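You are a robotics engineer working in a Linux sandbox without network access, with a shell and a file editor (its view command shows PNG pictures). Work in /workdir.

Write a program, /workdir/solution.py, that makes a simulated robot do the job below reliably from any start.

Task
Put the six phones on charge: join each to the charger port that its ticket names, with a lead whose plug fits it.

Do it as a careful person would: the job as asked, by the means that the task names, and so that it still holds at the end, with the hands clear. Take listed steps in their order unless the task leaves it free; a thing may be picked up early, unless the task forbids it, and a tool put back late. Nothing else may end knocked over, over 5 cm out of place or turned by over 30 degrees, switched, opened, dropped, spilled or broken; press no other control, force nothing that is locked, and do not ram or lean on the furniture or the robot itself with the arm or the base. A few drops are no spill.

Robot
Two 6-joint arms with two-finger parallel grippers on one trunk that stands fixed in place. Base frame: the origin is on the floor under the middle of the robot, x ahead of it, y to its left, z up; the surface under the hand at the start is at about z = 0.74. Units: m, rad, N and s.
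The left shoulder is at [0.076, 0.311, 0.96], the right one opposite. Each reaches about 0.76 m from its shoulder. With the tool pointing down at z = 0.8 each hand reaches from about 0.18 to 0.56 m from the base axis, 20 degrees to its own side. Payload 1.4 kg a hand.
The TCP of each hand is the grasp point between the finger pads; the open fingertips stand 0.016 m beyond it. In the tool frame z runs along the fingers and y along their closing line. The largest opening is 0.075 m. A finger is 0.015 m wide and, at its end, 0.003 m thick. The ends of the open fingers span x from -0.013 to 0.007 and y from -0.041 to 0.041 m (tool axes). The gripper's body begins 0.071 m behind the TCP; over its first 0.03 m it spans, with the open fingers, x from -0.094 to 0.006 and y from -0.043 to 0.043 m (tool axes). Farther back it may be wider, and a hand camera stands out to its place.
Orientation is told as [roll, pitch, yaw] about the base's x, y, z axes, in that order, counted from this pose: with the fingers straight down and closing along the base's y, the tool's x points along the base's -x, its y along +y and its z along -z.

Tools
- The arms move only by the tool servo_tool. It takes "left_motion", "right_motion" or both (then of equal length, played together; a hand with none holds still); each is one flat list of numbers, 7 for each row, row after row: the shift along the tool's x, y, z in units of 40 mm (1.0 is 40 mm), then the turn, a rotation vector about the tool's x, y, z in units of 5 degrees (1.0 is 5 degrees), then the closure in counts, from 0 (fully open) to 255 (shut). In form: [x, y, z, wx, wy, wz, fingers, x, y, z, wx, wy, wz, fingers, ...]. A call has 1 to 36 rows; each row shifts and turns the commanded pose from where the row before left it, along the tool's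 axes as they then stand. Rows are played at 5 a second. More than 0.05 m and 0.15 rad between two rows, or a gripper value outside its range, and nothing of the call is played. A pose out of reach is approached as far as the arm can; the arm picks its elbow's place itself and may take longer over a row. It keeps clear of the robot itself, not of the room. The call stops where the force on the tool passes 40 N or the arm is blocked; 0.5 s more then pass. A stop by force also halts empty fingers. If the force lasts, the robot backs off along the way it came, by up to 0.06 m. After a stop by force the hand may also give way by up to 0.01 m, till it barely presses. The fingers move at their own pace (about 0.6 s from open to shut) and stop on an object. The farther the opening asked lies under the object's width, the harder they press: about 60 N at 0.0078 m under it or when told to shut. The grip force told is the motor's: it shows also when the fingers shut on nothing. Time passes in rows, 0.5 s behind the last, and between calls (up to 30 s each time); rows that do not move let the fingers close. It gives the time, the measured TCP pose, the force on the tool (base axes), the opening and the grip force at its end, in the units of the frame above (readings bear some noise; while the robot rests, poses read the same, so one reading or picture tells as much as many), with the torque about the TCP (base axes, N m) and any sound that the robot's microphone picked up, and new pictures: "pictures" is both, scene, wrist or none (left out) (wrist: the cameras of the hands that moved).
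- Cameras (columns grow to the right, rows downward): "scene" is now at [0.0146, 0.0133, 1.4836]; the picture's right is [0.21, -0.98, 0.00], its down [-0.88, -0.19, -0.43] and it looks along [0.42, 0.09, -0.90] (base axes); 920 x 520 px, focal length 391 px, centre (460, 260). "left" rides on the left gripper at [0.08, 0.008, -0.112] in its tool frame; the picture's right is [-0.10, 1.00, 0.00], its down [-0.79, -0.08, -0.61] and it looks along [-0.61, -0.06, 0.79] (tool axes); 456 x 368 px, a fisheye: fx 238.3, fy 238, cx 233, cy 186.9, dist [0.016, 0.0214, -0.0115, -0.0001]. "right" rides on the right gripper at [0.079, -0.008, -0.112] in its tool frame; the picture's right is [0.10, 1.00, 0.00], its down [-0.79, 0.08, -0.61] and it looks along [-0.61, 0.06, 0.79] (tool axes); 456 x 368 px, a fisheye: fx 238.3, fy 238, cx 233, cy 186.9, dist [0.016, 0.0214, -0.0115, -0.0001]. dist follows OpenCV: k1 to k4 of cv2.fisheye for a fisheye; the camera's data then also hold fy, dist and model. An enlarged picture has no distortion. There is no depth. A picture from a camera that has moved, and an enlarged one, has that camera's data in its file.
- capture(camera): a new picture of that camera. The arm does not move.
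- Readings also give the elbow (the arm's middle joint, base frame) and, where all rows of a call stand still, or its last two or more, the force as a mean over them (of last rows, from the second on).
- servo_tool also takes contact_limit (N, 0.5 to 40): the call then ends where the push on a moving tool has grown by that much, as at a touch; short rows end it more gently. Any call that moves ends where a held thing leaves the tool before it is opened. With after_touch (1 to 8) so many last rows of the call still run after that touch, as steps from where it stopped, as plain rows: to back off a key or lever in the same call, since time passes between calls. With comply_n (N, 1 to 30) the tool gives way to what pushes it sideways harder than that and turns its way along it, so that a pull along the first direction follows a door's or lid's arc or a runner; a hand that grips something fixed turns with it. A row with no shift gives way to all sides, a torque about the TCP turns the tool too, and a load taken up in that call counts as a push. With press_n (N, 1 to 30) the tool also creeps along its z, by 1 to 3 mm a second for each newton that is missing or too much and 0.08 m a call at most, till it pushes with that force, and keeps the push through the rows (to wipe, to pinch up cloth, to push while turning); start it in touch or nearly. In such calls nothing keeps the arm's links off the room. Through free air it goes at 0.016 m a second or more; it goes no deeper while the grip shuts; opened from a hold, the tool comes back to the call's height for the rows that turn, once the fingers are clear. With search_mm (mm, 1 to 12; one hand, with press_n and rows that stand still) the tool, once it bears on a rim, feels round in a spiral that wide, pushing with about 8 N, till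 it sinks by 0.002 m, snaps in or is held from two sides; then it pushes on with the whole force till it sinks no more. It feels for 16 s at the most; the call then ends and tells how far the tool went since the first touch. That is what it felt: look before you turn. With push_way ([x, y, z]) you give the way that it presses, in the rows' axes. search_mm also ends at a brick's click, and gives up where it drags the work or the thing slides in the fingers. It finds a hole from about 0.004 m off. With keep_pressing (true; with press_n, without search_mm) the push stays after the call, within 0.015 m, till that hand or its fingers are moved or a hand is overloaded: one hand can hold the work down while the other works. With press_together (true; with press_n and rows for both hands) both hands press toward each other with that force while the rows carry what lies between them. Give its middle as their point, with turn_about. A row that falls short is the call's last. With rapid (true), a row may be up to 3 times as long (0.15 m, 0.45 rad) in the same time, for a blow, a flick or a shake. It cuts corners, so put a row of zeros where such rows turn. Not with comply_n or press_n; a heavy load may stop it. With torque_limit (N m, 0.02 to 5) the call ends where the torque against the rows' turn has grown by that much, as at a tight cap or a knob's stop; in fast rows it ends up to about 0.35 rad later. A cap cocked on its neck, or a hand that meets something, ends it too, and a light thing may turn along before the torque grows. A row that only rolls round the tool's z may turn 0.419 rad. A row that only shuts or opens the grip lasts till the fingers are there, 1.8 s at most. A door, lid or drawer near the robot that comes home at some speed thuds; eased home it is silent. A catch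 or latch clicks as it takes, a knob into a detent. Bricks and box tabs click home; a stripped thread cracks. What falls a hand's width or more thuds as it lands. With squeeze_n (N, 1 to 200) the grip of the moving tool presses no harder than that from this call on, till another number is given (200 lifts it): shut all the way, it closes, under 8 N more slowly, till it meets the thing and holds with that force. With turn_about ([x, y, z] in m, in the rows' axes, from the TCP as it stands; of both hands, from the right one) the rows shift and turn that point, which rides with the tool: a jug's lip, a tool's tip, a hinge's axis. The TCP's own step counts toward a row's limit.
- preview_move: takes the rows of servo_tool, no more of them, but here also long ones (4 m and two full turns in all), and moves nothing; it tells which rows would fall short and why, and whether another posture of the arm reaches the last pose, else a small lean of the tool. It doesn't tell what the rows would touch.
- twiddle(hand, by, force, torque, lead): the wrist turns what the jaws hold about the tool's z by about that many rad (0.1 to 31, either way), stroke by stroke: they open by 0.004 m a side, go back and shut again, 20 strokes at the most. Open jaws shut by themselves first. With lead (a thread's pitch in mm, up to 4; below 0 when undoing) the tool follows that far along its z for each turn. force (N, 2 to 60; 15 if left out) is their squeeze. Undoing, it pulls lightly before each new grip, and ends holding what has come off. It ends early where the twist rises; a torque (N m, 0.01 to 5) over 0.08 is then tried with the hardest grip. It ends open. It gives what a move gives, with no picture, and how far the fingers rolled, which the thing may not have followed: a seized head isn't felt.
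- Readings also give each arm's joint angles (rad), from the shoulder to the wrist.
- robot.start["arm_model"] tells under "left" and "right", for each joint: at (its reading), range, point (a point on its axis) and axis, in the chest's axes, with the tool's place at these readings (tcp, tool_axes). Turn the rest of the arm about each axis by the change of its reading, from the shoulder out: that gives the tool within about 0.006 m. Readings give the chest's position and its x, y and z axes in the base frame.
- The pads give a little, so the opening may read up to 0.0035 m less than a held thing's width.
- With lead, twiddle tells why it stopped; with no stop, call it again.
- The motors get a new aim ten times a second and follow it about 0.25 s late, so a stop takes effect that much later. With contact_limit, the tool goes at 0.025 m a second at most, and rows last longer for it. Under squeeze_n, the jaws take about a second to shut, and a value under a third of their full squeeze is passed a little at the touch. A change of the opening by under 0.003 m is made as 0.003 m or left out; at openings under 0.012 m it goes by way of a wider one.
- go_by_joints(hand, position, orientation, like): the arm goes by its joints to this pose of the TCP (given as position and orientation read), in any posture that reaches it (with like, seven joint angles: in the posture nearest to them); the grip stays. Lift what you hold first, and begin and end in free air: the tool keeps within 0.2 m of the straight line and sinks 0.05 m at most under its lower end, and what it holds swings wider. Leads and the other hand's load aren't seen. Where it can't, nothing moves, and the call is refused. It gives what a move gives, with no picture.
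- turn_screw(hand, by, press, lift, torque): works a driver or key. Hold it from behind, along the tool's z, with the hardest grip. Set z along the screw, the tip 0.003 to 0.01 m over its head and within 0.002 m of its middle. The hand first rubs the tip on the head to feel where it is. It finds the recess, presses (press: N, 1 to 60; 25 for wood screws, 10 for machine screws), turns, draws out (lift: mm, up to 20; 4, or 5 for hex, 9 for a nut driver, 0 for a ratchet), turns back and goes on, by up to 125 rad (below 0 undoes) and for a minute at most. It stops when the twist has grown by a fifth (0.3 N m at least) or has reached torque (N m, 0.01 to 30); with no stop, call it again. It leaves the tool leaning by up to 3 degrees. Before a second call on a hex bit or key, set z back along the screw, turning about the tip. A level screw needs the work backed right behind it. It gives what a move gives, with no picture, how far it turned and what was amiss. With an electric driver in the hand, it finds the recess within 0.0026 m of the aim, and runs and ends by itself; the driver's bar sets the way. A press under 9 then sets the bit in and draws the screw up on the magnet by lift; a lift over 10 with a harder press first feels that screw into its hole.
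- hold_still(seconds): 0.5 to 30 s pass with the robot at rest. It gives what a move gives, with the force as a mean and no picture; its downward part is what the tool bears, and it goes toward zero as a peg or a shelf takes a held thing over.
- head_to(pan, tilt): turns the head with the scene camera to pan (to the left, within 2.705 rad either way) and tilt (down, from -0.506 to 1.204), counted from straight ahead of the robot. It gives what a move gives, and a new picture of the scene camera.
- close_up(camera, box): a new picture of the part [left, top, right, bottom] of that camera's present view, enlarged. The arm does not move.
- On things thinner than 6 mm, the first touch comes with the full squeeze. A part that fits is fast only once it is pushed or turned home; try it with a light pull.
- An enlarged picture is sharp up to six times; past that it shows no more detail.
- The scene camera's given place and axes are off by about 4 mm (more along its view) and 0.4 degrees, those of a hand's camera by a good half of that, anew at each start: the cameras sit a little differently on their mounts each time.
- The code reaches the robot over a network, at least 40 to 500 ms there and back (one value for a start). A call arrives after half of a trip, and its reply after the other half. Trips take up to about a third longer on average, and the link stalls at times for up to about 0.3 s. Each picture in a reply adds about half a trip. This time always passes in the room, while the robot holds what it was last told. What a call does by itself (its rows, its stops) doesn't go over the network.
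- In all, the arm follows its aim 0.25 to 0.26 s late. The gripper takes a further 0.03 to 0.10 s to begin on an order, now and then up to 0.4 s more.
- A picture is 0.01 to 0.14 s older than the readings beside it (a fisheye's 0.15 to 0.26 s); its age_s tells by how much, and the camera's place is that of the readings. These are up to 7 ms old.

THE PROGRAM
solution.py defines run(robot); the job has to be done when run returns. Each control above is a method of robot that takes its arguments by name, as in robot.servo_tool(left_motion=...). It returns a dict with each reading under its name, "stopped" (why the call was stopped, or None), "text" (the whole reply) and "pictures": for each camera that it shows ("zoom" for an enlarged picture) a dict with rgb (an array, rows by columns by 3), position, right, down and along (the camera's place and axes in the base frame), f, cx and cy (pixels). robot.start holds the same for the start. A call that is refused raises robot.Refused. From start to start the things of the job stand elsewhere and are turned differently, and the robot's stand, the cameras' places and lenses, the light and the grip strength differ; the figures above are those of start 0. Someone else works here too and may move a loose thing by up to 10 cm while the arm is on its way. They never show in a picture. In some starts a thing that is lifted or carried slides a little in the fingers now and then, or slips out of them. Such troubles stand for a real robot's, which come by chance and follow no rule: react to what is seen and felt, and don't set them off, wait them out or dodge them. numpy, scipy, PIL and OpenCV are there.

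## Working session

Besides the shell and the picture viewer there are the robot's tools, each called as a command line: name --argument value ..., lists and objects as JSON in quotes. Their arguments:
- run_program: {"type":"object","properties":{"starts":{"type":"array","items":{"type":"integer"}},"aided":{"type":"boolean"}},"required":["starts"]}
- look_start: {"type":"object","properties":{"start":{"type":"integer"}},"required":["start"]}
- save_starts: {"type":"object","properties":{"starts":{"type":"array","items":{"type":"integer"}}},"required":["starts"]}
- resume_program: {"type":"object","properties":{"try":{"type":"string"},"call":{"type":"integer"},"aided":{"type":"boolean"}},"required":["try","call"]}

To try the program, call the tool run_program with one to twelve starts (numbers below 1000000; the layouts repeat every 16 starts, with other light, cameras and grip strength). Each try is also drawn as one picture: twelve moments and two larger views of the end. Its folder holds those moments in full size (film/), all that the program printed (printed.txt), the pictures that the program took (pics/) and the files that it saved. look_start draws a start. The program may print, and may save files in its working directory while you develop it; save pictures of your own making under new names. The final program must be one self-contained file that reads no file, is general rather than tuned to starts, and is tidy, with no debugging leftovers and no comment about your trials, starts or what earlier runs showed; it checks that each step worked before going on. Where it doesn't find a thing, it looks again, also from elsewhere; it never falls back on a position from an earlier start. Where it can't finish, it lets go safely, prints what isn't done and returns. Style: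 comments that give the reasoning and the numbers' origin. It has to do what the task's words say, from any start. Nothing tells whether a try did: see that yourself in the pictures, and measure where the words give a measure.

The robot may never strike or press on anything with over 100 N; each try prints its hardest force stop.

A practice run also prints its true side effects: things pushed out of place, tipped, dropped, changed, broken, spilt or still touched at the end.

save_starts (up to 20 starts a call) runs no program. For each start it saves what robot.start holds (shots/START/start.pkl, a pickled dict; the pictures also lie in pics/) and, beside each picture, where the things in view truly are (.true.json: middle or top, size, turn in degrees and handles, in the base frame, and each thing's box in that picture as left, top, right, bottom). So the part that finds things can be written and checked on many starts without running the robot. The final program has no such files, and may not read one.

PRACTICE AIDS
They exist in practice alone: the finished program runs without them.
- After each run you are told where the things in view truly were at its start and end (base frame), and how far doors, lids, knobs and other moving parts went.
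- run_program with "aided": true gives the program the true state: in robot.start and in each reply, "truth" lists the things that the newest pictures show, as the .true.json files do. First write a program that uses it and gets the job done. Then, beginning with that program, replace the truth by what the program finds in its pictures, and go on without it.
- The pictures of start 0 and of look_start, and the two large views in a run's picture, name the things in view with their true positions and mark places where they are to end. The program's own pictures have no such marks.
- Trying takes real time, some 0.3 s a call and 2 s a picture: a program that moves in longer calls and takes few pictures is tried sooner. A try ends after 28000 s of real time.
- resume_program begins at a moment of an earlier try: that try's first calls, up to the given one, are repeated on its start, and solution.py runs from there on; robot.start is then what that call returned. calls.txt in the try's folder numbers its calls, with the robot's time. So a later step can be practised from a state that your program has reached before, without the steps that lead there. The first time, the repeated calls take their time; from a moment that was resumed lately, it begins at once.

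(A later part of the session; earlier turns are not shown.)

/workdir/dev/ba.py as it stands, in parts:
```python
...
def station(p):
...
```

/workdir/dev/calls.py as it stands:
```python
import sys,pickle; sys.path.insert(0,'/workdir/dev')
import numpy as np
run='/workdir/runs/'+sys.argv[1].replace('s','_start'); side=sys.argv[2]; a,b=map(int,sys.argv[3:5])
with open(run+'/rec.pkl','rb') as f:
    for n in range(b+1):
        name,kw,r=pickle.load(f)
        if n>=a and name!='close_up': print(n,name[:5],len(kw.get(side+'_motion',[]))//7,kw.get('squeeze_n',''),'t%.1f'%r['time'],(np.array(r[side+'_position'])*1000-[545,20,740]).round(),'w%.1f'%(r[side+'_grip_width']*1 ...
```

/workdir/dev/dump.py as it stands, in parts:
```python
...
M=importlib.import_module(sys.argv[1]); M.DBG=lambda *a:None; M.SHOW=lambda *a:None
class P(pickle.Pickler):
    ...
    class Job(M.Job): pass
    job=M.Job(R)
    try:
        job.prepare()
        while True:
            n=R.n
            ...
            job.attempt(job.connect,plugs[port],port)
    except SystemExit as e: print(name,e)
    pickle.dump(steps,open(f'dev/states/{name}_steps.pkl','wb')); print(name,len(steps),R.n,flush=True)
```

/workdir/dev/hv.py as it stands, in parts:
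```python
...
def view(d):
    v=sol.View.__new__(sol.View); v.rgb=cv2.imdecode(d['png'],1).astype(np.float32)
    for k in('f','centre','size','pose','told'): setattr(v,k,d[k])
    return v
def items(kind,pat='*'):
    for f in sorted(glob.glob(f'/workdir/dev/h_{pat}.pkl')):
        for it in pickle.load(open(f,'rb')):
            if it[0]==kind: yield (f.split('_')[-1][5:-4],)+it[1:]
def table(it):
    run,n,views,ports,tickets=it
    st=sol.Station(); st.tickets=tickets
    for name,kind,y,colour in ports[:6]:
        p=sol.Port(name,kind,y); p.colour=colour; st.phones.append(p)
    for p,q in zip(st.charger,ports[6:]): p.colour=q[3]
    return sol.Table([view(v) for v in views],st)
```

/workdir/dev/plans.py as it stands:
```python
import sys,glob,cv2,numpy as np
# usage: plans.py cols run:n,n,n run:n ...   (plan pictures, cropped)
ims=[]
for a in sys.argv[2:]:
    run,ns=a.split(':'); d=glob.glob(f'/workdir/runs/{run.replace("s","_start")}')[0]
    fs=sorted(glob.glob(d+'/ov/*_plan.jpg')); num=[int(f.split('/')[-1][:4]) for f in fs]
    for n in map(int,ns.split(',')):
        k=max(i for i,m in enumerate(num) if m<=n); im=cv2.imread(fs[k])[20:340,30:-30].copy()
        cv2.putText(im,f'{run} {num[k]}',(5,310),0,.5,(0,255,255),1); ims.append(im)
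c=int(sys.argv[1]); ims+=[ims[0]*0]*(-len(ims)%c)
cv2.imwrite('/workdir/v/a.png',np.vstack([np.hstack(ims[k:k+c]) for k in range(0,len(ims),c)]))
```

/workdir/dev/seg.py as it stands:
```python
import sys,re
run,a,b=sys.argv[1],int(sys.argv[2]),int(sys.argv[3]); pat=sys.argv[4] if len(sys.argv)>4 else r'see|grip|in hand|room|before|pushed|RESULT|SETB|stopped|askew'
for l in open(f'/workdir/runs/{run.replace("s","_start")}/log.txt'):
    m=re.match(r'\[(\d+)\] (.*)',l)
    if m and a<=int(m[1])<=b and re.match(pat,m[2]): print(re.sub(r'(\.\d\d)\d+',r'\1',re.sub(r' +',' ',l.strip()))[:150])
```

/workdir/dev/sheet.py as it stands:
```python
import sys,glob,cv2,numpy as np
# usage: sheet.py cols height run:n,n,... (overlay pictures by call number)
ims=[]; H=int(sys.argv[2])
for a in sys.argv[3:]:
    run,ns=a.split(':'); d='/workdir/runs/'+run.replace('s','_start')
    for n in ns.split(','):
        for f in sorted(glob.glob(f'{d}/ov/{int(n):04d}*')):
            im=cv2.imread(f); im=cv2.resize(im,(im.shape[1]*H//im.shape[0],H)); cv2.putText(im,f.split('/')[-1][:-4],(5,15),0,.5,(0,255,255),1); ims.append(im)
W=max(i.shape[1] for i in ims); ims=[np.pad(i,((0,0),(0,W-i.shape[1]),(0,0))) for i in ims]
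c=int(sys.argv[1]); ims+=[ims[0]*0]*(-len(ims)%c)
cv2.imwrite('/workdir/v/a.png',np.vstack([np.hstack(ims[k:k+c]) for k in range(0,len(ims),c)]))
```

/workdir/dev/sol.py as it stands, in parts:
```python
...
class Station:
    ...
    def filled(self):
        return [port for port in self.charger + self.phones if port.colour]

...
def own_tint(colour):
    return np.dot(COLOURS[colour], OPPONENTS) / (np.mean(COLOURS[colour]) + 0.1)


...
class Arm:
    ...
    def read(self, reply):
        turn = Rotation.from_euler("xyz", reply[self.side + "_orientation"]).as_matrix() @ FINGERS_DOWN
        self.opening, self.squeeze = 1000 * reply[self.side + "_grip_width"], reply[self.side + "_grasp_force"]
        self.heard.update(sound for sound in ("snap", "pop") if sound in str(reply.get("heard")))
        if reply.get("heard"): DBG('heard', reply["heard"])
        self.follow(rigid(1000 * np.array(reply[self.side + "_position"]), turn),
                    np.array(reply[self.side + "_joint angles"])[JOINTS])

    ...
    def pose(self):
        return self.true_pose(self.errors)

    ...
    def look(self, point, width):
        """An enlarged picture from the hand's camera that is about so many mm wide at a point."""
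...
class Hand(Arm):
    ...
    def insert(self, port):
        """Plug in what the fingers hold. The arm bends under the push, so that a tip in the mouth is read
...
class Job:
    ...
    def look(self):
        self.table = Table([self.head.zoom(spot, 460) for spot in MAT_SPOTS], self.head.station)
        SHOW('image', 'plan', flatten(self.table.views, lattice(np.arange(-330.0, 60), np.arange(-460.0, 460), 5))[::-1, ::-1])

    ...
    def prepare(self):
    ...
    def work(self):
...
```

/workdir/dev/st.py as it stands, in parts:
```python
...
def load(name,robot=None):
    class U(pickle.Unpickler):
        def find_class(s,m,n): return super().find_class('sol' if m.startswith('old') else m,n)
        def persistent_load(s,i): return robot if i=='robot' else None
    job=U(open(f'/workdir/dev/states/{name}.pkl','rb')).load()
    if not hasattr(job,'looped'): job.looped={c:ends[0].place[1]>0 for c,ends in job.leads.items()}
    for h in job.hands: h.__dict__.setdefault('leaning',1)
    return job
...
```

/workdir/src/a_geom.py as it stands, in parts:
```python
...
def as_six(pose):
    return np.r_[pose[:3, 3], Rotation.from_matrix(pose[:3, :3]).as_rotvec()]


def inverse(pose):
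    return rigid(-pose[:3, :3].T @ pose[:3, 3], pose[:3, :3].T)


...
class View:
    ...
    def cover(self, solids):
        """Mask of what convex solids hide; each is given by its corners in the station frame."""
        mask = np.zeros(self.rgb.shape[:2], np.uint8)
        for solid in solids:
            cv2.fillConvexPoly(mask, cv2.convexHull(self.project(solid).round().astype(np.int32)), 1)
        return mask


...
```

View /workdir/v/a.png

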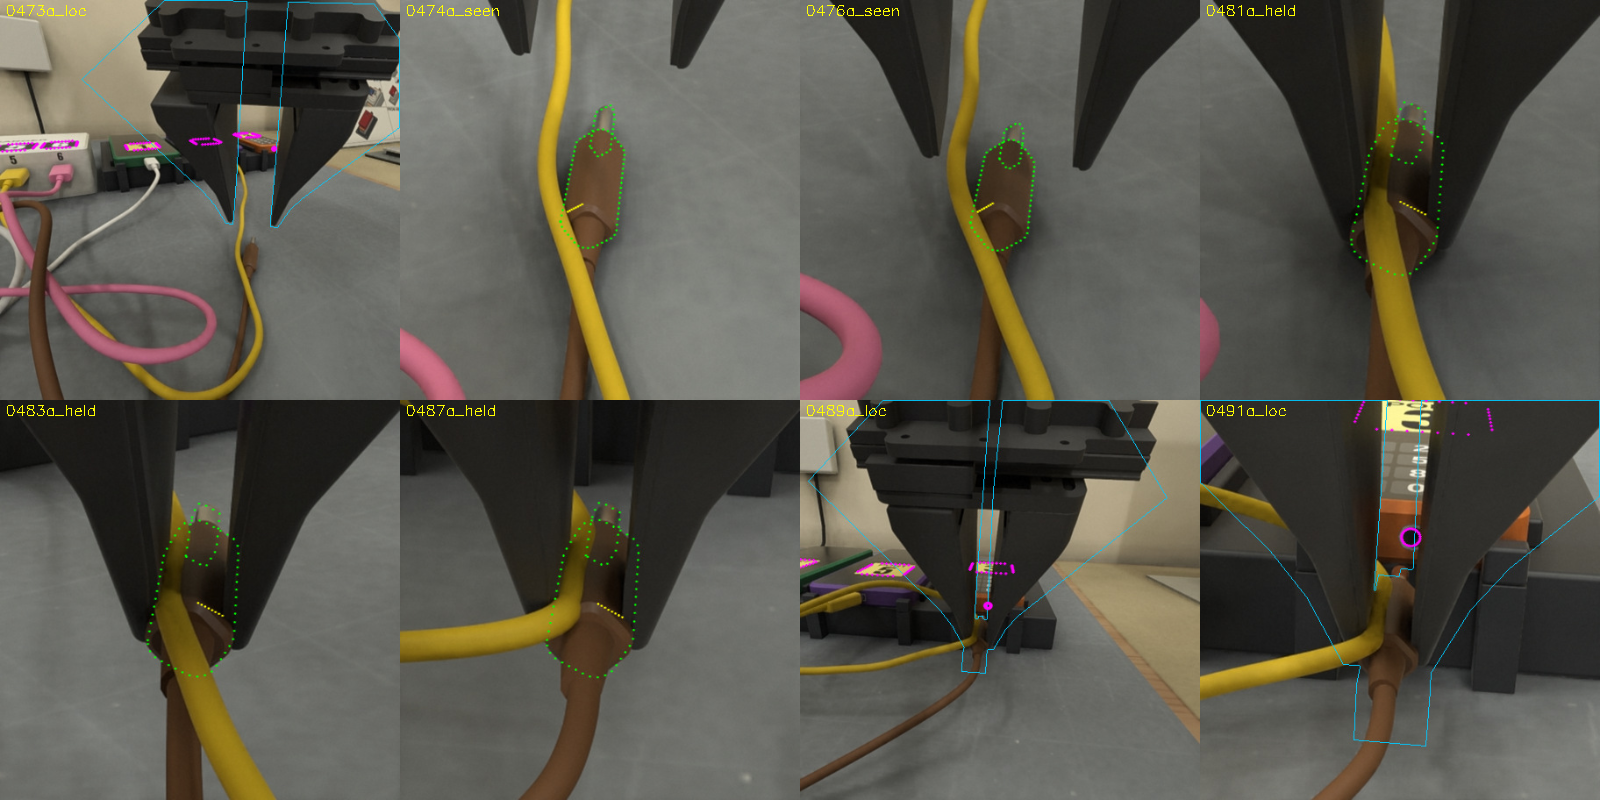

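```bash
cd /workdir && ls -la /tmp/*.pkl /tmp/*.py 2>/dev/null | awk '{print $5,$9}' | tr '\n' ';'; ls dev; cat dev/rec.py | head -60
```

```text
4957 /tmp/e1.py;11720 /tmp/e2.py;1755 /tmp/e3.py;7242 /tmp/e4.py;1565 /tmp/e5.py;2420 /tmp/e6.py;369 /tmp/e7.py;924 /tmp/t1.py;800 /tmp/t2.py;1220 /tmp/t3.py;545 /tmp/t4.py;573 /tmp/t5.py;766 /tmp/t6.py;419 /tmp/t7.py;__pycache__
att.py
ba.pkl
ba.py
ba0.py
ba2.py
ba3.pkl
ba3.py
build.py
calls.py
cmd_left.pkl
cmd_left_a.pkl
cmd_left_b.pkl
cmd_right.pkl
cmd_right_a.pkl
cmd_right_b.pkl
dbg.py
dump.py
ed.py
ev.py
ev2.py
exp.py
final.py
final_034.py
final_out.py
first.pkl
first.py
foreign.py
geo.py
h_025_start0.pkl
h_025_start1.pkl
h_025_start2.pkl
h_025_start3.pkl
half.py
held_035_start33.pkl
held_035_start35.pkl
held_035_start37.pkl
held_035_start39.pkl
held_035_start41.pkl
held_035_start42.pkl
held_035_start43.pkl
held_035_start44.pkl
held_035_start45.pkl
held_035_start46.pkl
held_035_start47.pkl
held_035_start56.pkl
helds.py
hv.py
hyb.py
kfit.py
kfit2.py
mont.py
o26.pkl
old.py
old36.py
old42.py
order.py
plans.py
plot.py
rec.py
replay.py
resume.py
resume.txt
seg.py
sheet.py
sol.py
sol025.py
sol032.py
sol033b.py
src025
src032
st.py
states
t1.py
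t10.py
t11.py
t12.py
t13.py
t14.py
t15.py
t16.py
t17.py
t18.py
t19.py
t2.py
t20.py
t21.py
t22.py
t23.py
t24.py
t25.py
t26.py
t3.py
t4.py
t5.py
t6.py
t7.py
t8.py
t9.py
wrapper.py
xs.pkl
"""Recorder / replayer of robot calls (development only)."""
import pickle, cv2, numpy as np
def pack(r):
    r=dict(r); ps={}
    for k,p in (r.get('pictures') or {}).items():
        p=dict(p); p['rgb']=cv2.imencode('.png',np.ascontiguousarray(p['rgb']),[cv2.IMWRITE_PNG_COMPRESSION,1])[1].tobytes(); ps[k]=p
    r['pictures']=ps; return r
def unpack(r):
    r=dict(r); ps={}
    for k,p in r['pictures'].items():
        p=dict(p); p['rgb']=cv2.imdecode(np.frombuffer(p['rgb'],np.uint8),1); ps[k]=p
    r['pictures']=ps; return r
class Rec:
    def __init__(s,robot):
        s.robot=robot; s.start=robot.start; s.Refused=robot.Refused; s.f=open('rec.pkl','wb'); s.n=0; s.last=robot.start
        pickle.dump(('start',{},pack(robot.start)),s.f)
    def __getattr__(s,name):
        def call(**kw):
            r=getattr(s.robot,name)(**kw); s.n+=1; s.last=r
            pickle.dump((name,kw,pack(r)),s.f); s.f.flush(); return r
        return call
def load(run):
    out=[]
    with open(run+'/rec.pkl','rb') as f:
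        while True:
            try: out.append(pickle.load(f))
            except EOFError: return out
class Replay:
    class Refused(Exception): pass
    def __init__(s,run): s.log=load(run); s.start=unpack(s.log[0][2]); s.n=0; s.last=s.start
    def __getattr__(s,name):
        def call(**kw):
            s.n+=1
            if s.n>=len(s.log): raise SystemExit('end of record')
            if s.log[s.n][0]!=name: raise SystemExit(f'diverged at {s.n}: {name} vs {s.log[s.n][0]}')
            s.last=unpack(s.log[s.n][2]); return s.last
        return call
```

```bash
cd /workdir && python3 - <<'E'
s=open('dev/dump.py').read()
s=s.replace("    job=M.Job(R)\n","""    job=M.Job(R); faces=[]
    def hook(view,mat,colour,face,hidden,_f=M.__dict__.setdefault('_sa',M.strange_area)):
        a=_f(view,mat,colour,face,hidden); shown=view.cover([face])>view.cover(hidden)
        if shown.any():
            r,c=np.nonzero(shown); box=(slice(max(r.min()-25,0),r.max()+25),slice(max(c.min()-25,0),c.max()+25))
            faces.append(dict(n=R.n,rgb=view.rgb[box].astype(np.uint8),mat=mat,colour=colour,shown=shown[box],scale=view.f/np.linalg.norm(face.mean(0)-view.pose[:3,3]),area=a))
        return a
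    M.strange_area=hook
""").replace("    pickle.dump(steps,","    pickle.dump(faces,open(f'dev/states/{name}_faces.pkl','wb'))\n    pickle.dump(steps,")
open('dev/dump.py','w').write(s)
E
export OMP_NUM_THREADS=1 OPENBLAS_NUM_THREADS=1
(nohup python3 dev/dump.py old42 runs/042_start{67,76,64,65,66,68} > /tmp/d1.txt 2>&1 &) ; (nohup python3 dev/dump.py old42 runs/042_start{71,78,69,70,72,73} > /tmp/d2.txt 2>&1 &)
python3 dev/plans.py 2 042s78:316,500 042s76:436,463 042s71:501,516
```

```text
(no output)
```

View /workdir/v/a.png

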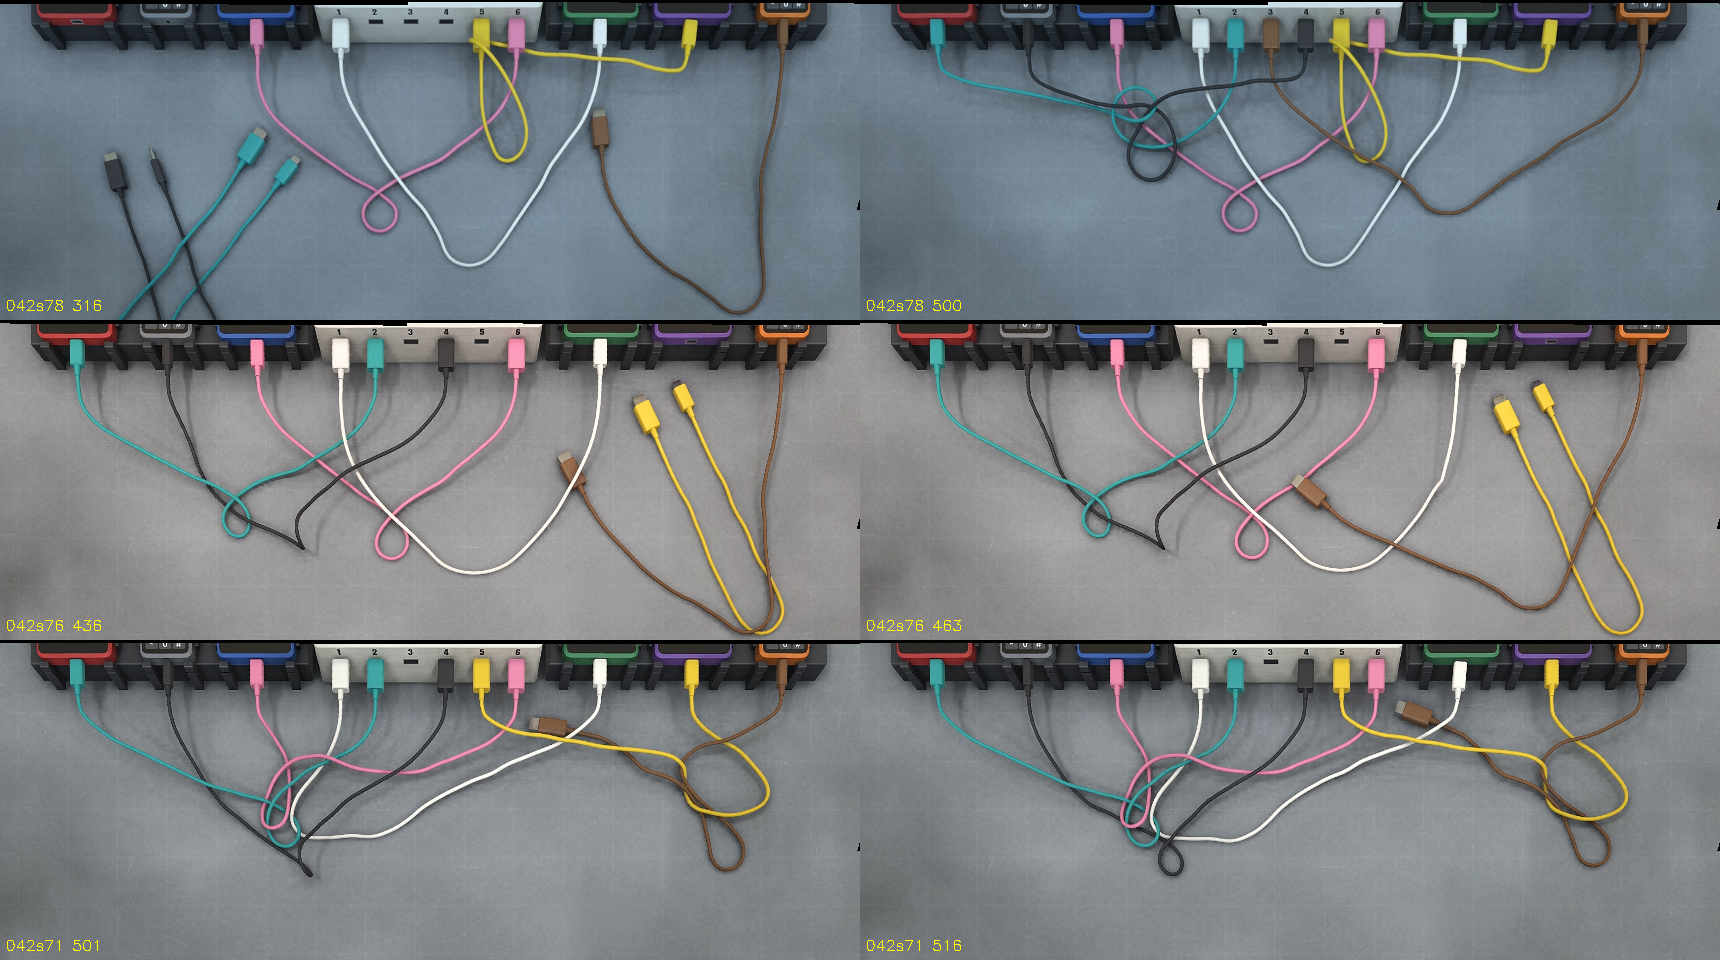

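```bash
cd /workdir && cat > /tmp/t8.py <<'E'
import re,glob,numpy as np,collections,sys
first=collections.defaultdict(list)
for f in sorted(glob.glob('runs/03[56]_*/log.txt')+glob.glob('runs/04[2-9]_*/log.txt')):
    d=collections.defaultdict(list)
    for l in open(f):
        m=re.match(r'\[(\d+)\] at (.*) (\w+ \w+) plug ([\d.]+) x (\S+) a (\S+)',l)
        if m: d[m[3]].append((int(m[1]),float(m[4]),float(m[5]),float(m[6])))
    for k,v in d.items():
        v=np.array(v); first[k].append(v[0,1:])
        g=v[v[:,1]>0.6]
        if len(g) and (np.ptp(g[:,2])>1.1 or abs(g[:,3]).max()>5 or g[:,2].min()<-1): print(f[5:16],k,' '.join('%.1f/%d(%d)'%(x,a,10*q) for n,q,x,a in v[np.r_[True,np.abs(np.diff(v[:,2]))>0.3]|(np.arange(len(v))==len(v)-1)]))
for k,v in first.items(): v=np.array(v); print(k,'q %.2f min %.2f'%(v[:,0].mean(),v[:,0].min()),'x %.2f sd %.2f min %.1f'%(v[:,1].mean(),v[:,1].std(),v[:,1].min()))
E
python3 /tmp/t8.py; python3 dev/seg.py 042s76 436 463 '.' | cut -c1-210 | grep -v ' at '| tail -14
```

```text
035_start35 white wide 0.5/0(10) -0.1/-6(9)
035_start37 teal wide 0.1/0(10) -0.1/-7(10) -1.0/-5(10) -0.9/-3(10)
035_start37 teal small 0.1/1(10) 3.6/0(0) 0.0/0(0) 0.0/0(0)
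035_start39 yellow wide 0.4/0(10) -1.2/1(10) -3.9/-11(9) -0.7/0(10) -6.2/0(7) -0.8/0(8) -0.2/3(10) -0.3/3(10)
035_start39 yellow small -0.3/-1(9) -1.0/12(10) -1.6/9(10)
035_start42 brown wide 0.4/0(10) -0.8/-11(10) -1.2/-10(10) -1.3/-10(10)
035_start43 brown wide 0.0/1(10) -0.6/12(9) -1.3/11(10) -1.5/11(10)
035_start56 white small -0.1/0(10) -1.3/-12(10) -1.3/-12(10)
042_start67 yellow small 0.6/0(9) -1.3/-18(10) -1.6/-20(10)
042_start68 pink small 0.7/0(10) -0.6/2(10) -0.3/2(10)
042_start71 white small 0.4/-1(10) -2.1/-4(10) -2.5/-4(10) 0.3/-1(10) 0.3/-1(10)
042_start78 yellow small 0.1/0(9) -0.4/-6(10) -0.4/-6(10)
teal small q 1.00 min 1.00 x 0.42 sd 0.33 min -0.2
teal wide q 1.00 min 1.00 x 0.27 sd 0.17 min -0.0
pink wide q 0.99 min 0.72 x 0.28 sd 0.14 min -0.1
pink small q 0.99 min 0.80 x 0.31 sd 0.35 min -0.3
white wide q 1.00 min 1.00 x 0.31 sd 0.11 min 0.1
white small q 1.00 min 1.00 x 0.11 sd 0.27 min -0.3
yellow wide q 0.99 min 0.89 x 0.34 sd 0.12 min -0.0
yellow small q 0.99 min 0.99 x 0.19 sd 0.32 min -0.3
brown pin q 0.69 min 0.62 x 0.45 sd 0.31 min -0.5
brown wide q 1.00 min 0.99 x 0.25 sd 0.18 min -0.2
black wide q 0.93 min 0.88 x 0.41 sd 0.15 min 0.1
black pin q 0.34 min 0.23 x 1.34 sd 0.25 min 0.8
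[436] plan 1.7
[436] MOVE brown wide plug [-114. -144.] 28 charger port 3 ['r'] q1.31 land -30 slide 45 room 7
[440] see brown wide plug share 0.86 [ 0.05 -0.54 -1.07 0.42 0.11 0.13] first 0.86
[442] see brown wide plug share 0.83 [-0.2 -2.19 -1.17 -0.26 0.02 -0.11] first 0.83
[445] see brown wide plug share 0.79 [ 0.62 2.28 -0.19 0.34 0.21 0.14] first 0.79
[447] down [ 2.6 -0.11 0.1 -0.18 0.46 0.1 ] z -1.41
[448] grip 14.9
[449] in hand share 0.64 [-0.48 -0.08 -1.07 0.2 0.26 0.45] first 0.64
[449] strange [0. 0.]
[451] in hand share 0.52 [ 1.12 -0.06 -0.56 -0.14 -0.19 -0.3 ] first 0.52
[451] strange [0.]
[452] SETBACK the arm was stopped
[463] plan 1.4
[463] MOVE brown wide plug [-134. -22.] 50 charger port 3 ['l', 'r'] q1.44 land -3 slide 20 room 7
```

```bash
cd /workdir && grep -E '^\[45[0-9]\] (stopped|heard)' runs/042_start76/log.txt | cut -c1-400; python3 dev/calls.py 042s76 right 446 456 | cut -c1-200; grep 'at phone 4' runs/042_start76/log.txt | tail -5; python3 dev/sheet.py 4 400 042s76:442,445,449,451
```

```text
[452] stopped: stopped in row 5 (right hand): the force on the tool passed its limit at 40 N (the readings are from after the stop); the commanded pose is now the measured one
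446 servo 4  t761.0 [-124. -145.   17.] w30.0 g 0.1  
447 servo 3  t762.4 [-124. -146.   17.] w30.0 g 0.1  
448 servo 2  t763.8 [-124. -143.   17.] w14.9 g 54.3  
450 servo 12  t767.8 [-140. -159.   51.] w14.9 g 54.1  
452 servo 5  t770.3 [-140. -141.   90.] w14.9 g 54.3  stopped in row 5 (right hand): the force on the tool passed 
453 servo 19  t774.9 [-153.  -18.   22.] w14.9 g 54.5  
454 servo 1  t775.9 [-150.  -17.   23.] w14.9 g 54.1  
455 servo 2  t777.1 [-149.  -16.   23.] w20.9 g 0.1  
456 servo 7  t779.3 [-147.  -14.   52.] w20.9 g 0.1  
[436] at phone 4 from the left white small plug 1.00 x 0.5 a -0.3
[463] at phone 4 from the left white small plug 1.00 x 0.0 a -4.2
[500] at phone 4 from the left white small plug 1.00 x -0.0 a -4.4
[539] at phone 4 from the left white small plug 1.00 x -0.1 a -4.6
[579] at phone 4 from the left white small plug 1.00 x -0.2 a -4.8
```

View /workdir/v/a.png

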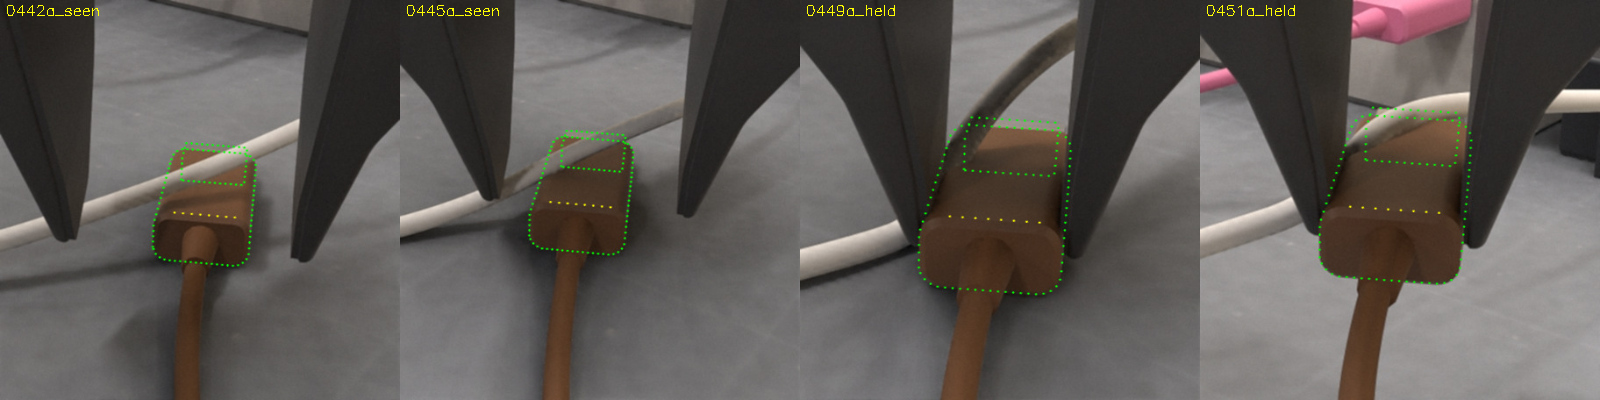

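```bash
cd /workdir && pkill -f dump.py; python3 - <<'E'
s=open('dev/dump.py').read()
s=s.replace("    M.strange_area=hook\n","""    M.strange_area=hook; devs=[]
    def move(self,*goals,_f=M.__dict__.setdefault('_mv',M.Arm.move),**kw):
        fr=sys._getframe(1); before=self.pose
        try: _f(self,*goals,**kw)
        finally: devs.append((R.n,fr.f_code.co_name,fr.f_lineno,kw.get('hold',3),self.side,self.pose[:3,3]-goals[-1][:3,3],M.as_six(M.inverse(goals[-1])@self.pose)[3:],goals[-1][:3,3]-before[:3,3],goals[-1][:3,3]))
    M.Arm.move=move
""").replace("    pickle.dump(steps,","    pickle.dump(devs,open(f'dev/states/{name}_devs.pkl','wb'))\n    pickle.dump(steps,")
open('dev/dump.py','w').write(s)
E
export OMP_NUM_THREADS=1 OPENBLAS_NUM_THREADS=1
python3 dev/dump.py old42 runs/042_start{67,76,64,65,66,68} > /tmp/d1.txt 2>&1 & python3 dev/dump.py old42 runs/042_start{71,78,69,70,72,73} > /tmp/d2.txt 2>&1; wait; cat /tmp/d1.txt /tmp/d2.txt
```

```text
Traceback (most recent call last):
  File "/workdir/dev/dump.py", line 36, in <module>
    plugs={port:plug for port,plug in job.loose_plugs().items() if job.tries[port]<M.TRIES}
                                      ~~~~~~~~~~~~~~~^^
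TypeError: Job.loose_plugs() missing 1 required positional argument: 'table'
Traceback (most recent call last):
  File "/workdir/dev/dump.py", line 36, in <module>
    plugs={port:plug for port,plug in job.loose_plugs().items() if job.tries[port]<M.TRIES}
                                      ~~~~~~~~~~~~~~~^^
TypeError: Job.loose_plugs() missing 1 required positional argument: 'table'
```

```bash
cd /workdir && python3 - <<'E'
s=open('dev/dump.py').read()
i=s.index("    try:\n        job.prepare()"); j=s.index("    except SystemExit")
s=s[:i]+"""    def look(self,_f=M.__dict__.setdefault('_lk',M.Job.look)):
        if sys._getframe(1).f_code.co_name=='work':
            keep=job.head.overview.rgb; job.head.overview.rgb=None
            with open(f'dev/states/{name}_{R.n}.pkl','wb') as f: P(f).dump(job)
            job.head.overview.rgb=keep
        _f(self)
    def next_port(self,plugs,_f=M.__dict__.setdefault('_np',M.Job.next_port)):
        port=_f(self,plugs)
        steps.append(dict(n=R.n-4,filled={p.name:p.colour for p in job.head.station.filled()},leads={c:[(p.name,p.kind,p.place[1]) for p in ps] for c,ps in job.leads.items()},cords={c:p.astype(np.float32) for c,p in job.table.cords.items()},chosen=port.name,
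            plugs={port.name:(p.colour,p.kind,p.pose.copy(),p.quality) for port,p in plugs.items()}))
        return port
    M.Job.look=look; M.Job.next_port=next_port
    try:
        job.prepare(); job.work()
"""+s[j:]
open('dev/dump.py','w').write(s)
E
export OMP_NUM_THREADS=1 OPENBLAS_NUM_THREADS=1
python3 dev/dump.py old42 runs/042_start{67,76,64,65,66,68} > /tmp/d1.txt 2>&1 & python3 dev/dump.py old42 runs/042_start{71,78,69,70,72,73} > /tmp/d2.txt 2>&1; wait; cat /tmp/d1.txt /tmp/d2.txt
```

```text
042s67 16 586
042s76 14 579
042s64 12 496
042s65 13 513
042s66 12 496
042s68 14 530
042s71 16 605
042s78 12 500
042s69 15 544
042s70 13 512
042s72 12 504
042s73 13 515
```

```bash
cd /workdir && cat > /tmp/t9.py <<'E'
import pickle,glob,numpy as np,collections
np.set_printoptions(precision=1,suppress=True,linewidth=200)
d=collections.defaultdict(list)
for f in sorted(glob.glob('dev/states/042*_devs.pkl')):
    for r in pickle.load(open(f,'rb')):
        if r[3]: d[r[1],r[2]].append((np.linalg.norm(r[5]),f[11:17],r[0],r[5],r[7]))
for k,v in sorted(d.items(),key=lambda kv:kv[0][1]):
    v.sort(key=lambda r:-r[0]); a=np.array([r[0] for r in v])
    print(k,len(v),'med %.1f p95 %.1f'%(np.median(a),np.percentile(a,95)),' '.join('%s@%d:%.1f'%(r[1][3:],r[2],r[0]) for r in v[:4]))
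E
python3 /tmp/t9.py
cat > /tmp/t10.py <<'E'
import pickle,glob,numpy as np,cv2,sys
sys.path.insert(0,'dev'); from sol import *
F=[dict(f,run=n[11:17]) for n in sorted(glob.glob('dev/states/042*_faces.pkl')) for f in pickle.load(open(n,'rb'))]
print(len(F),[(f['run'],f['n'],f['colour'],round(f['area'],1)) for f in F if f['area']>1])
for c in COLOURS: t=own_tint(c); print(c,'%.2f %d'%(abs(t),np.angle(t)/DEG))
for c in COLOURS:
    m=[]
    for f in F:
        if f['colour']==c:
            rgb=cv2.GaussianBlur(f['rgb'].astype(np.float32),(0,0),2)/f['mat']; l=rgb.mean(2); t=(rgb@OPPONENTS/(l+0.1))[f['shown']]
            z=np.median(t.real)+1j*np.median(t.imag); m.append((abs(z),np.angle(z)/DEG,np.median(l[f['shown']])))
    print(c,np.percentile(m,[2,50,98],axis=0).T.round(2).tolist())
E
python3 /tmp/t10.py
```

```text
('sees_station', 1148) 120 med 2.6 p95 3.8 s68@22:4.8 s72@22:4.3 s71@13:4.3 s72@13:4.2
('hover', 1199) 164 med 2.1 p95 4.2 s67@272:14.1 s67@120:5.3 s73@215:5.1 s70@88:4.8
('pick', 1244) 147 med 1.5 p95 4.0 s69@460:5.2 s76@351:4.9 s66@168:4.8 s73@218:4.6
('pick', 1246) 147 med 1.4 p95 3.4 s67@477:4.8 s67@125:4.5 s73@220:4.3 s70@440:4.3
('pick', 1248) 31 med 3.1 p95 7.9 s71@282:8.4 s73@299:8.3 s76@277:7.6 s71@455:5.9
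('reseat', 1260) 2 med 3.0 p95 3.3 s71@520:3.3 s71@535:2.8
('reseat', 1262) 2 med 2.8 p95 3.4 s71@522:3.5 s71@537:2.1
('lift', 1306) 146 med 2.2 p95 5.1 s76@450:28.6 s67@482:28.1 s76@360:7.0 s66@175:6.1
('tow', 1319) 15 med 1.5 p95 12.6 s67@274:35.1 s67@184:2.9 s71@505:2.0 s69@364:2.0
('tow', 1327) 12 med 3.8 p95 12.3 s65@467:13.6 s71@558:11.2 s67@309:10.2 s69@501:5.9
('back_out', 1432) 2 med 2.7 p95 3.7 s76@416:3.8 s67@150:1.5
('present', 1438) 146 med 3.0 p95 4.6 s70@410:5.4 s67@485:5.2 s68@359:4.9 s71@482:4.9
('insert', 1458) 146 med 5.7 p95 8.9 s65@495:10.9 s76@518:10.1 s66@222:10.1 s71@65:9.9
('insert', 1460) 146 med 2.2 p95 3.7 s70@175:5.2 s67@527:5.0 s67@490:4.2 s69@138:4.2
('put_down', 1493) 2 med 4.7 p95 6.1 s76@453:6.3 s76@216:3.1
438 [('042s72', 475, 'black', np.float64(1.9)), ('042s76', 359, 'black', np.float64(11.5))]
black 0.05 19
white 0.04 46
teal 0.61 176
pink 0.44 -16
brown 0.46 24
yellow 0.88 47
black [[0.07, 0.14, 0.19], [17.29, 33.76, 41.73], [0.26, 0.42, 0.55]]
white [[0.08, 0.14, 0.17], [35.19, 38.07, 42.33], [0.67, 1.08, 1.44]]
teal [[0.25, 0.42, 0.64], [157.11, 170.2, 176.66], [0.4, 0.62, 1.03]]
pink [[0.42, 0.47, 0.5], [-14.73, -7.19, -1.21], [0.54, 0.9, 1.23]]
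brown [[0.31, 0.4, 0.51], [24.6, 27.04, 30.06], [0.28, 0.53, 0.67]]
yellow [[0.65, 0.81, 0.98], [41.82, 43.29, 45.34], [0.45, 0.76, 1.01]]
```

```bash
cd /workdir && cat > /tmp/t10.py <<'E'
import pickle,glob,numpy as np,cv2,sys
sys.path.insert(0,'dev'); from sol import *
F=[dict(f,run=n[14:17]) for n in sorted(glob.glob('dev/states/04*_faces.pkl')) for f in pickle.load(open(n,'rb'))]
def area(f,lo,hi):
    rgb=cv2.GaussianBlur(f['rgb'].astype(np.float32),(0,0),2)/f['mat']; light=rgb.mean(2); tint=rgb@OPPONENTS/(light+0.1); shown=f['shown']; colour=f['colour']
    if colour in ('black','white'): strange=(np.abs(tint) > 0.25) | (light > 1 if colour == "black" else light < 0.3)
    else:
        tint=tint/own_tint(colour); strange=(tint.real < lo * np.median(tint.real[shown])) | (tint.real>hi) | (np.abs(tint.imag) > 0.2 + 0.3 * tint.real)
    disc = cv2.getStructuringElement(cv2.MORPH_ELLIPSE, (int(1.5 * f['scale']) | 1,) * 2)
    return cv2.morphologyEx((strange & shown).astype(np.uint8), cv2.MORPH_OPEN, disc).sum() / f['scale'] ** 2
for lo,hi in ((0.35,1.4),(0.5,1.3),(0.6,1.25),(0.7,1.2)):
    print(lo,hi,' '.join('%s@%d:%s:%.0f'%(f['run'],f['n'],f['colour'][:3],a) for f in F if (a:=area(f,lo,hi))>2))
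E
python3 /tmp/t10.py
```

```text
0.35 1.4 s67@481:bro:6 s67@481:bro:9 s67@483:bro:7 s76@359:bla:12
0.5 1.3 s67@481:bro:7 s67@481:bro:10 s67@483:bro:8 s76@359:bla:12 s76@449:bro:6 s76@451:bro:13
0.6 1.25 s66@292:tea:3 s67@481:bro:7 s67@481:bro:10 s67@483:bro:8 s68@355:bro:30 s73@488:tea:4 s76@359:bla:12 s76@449:bro:16 s76@451:bro:15
0.7 1.2 s64@168:yel:13 s66@292:tea:9 s67@481:bro:7 s67@481:bro:10 s67@483:bro:8 s68@241:tea:3 s68@355:bro:44 s73@488:tea:10 s76@171:tea:7 s76@359:bla:12 s76@449:bro:17 s76@451:bro:17
```

```bash
cd /workdir && python3 dev/plans.py 1 042s78:277 && cp v/a.png v/b.png && ls runs/042_start78/ov | awk '$0>="0277" && $0<="0316"' | tr '\n' ' ' && python3 dev/sheet.py 5 320 042s78:281,283,286,290,292,296,298,300 && python3 -c "
import cv2,numpy as np
a=cv2.imread('v/a.png'); b=cv2.imread('v/b.png'); a[320:640,-640:]=b[:,220:]; cv2.imwrite('v/a.png',a)"
```

```text
0277a_plan.jpg 0280a_loc.jpg 0281a_seen.jpg 0283a_seen.jpg 0286a_seen.jpg 0290a_held.jpg 0292a_held.jpg 0296a_held.jpg 0298a_loc.jpg 0300a_loc.jpg 
```

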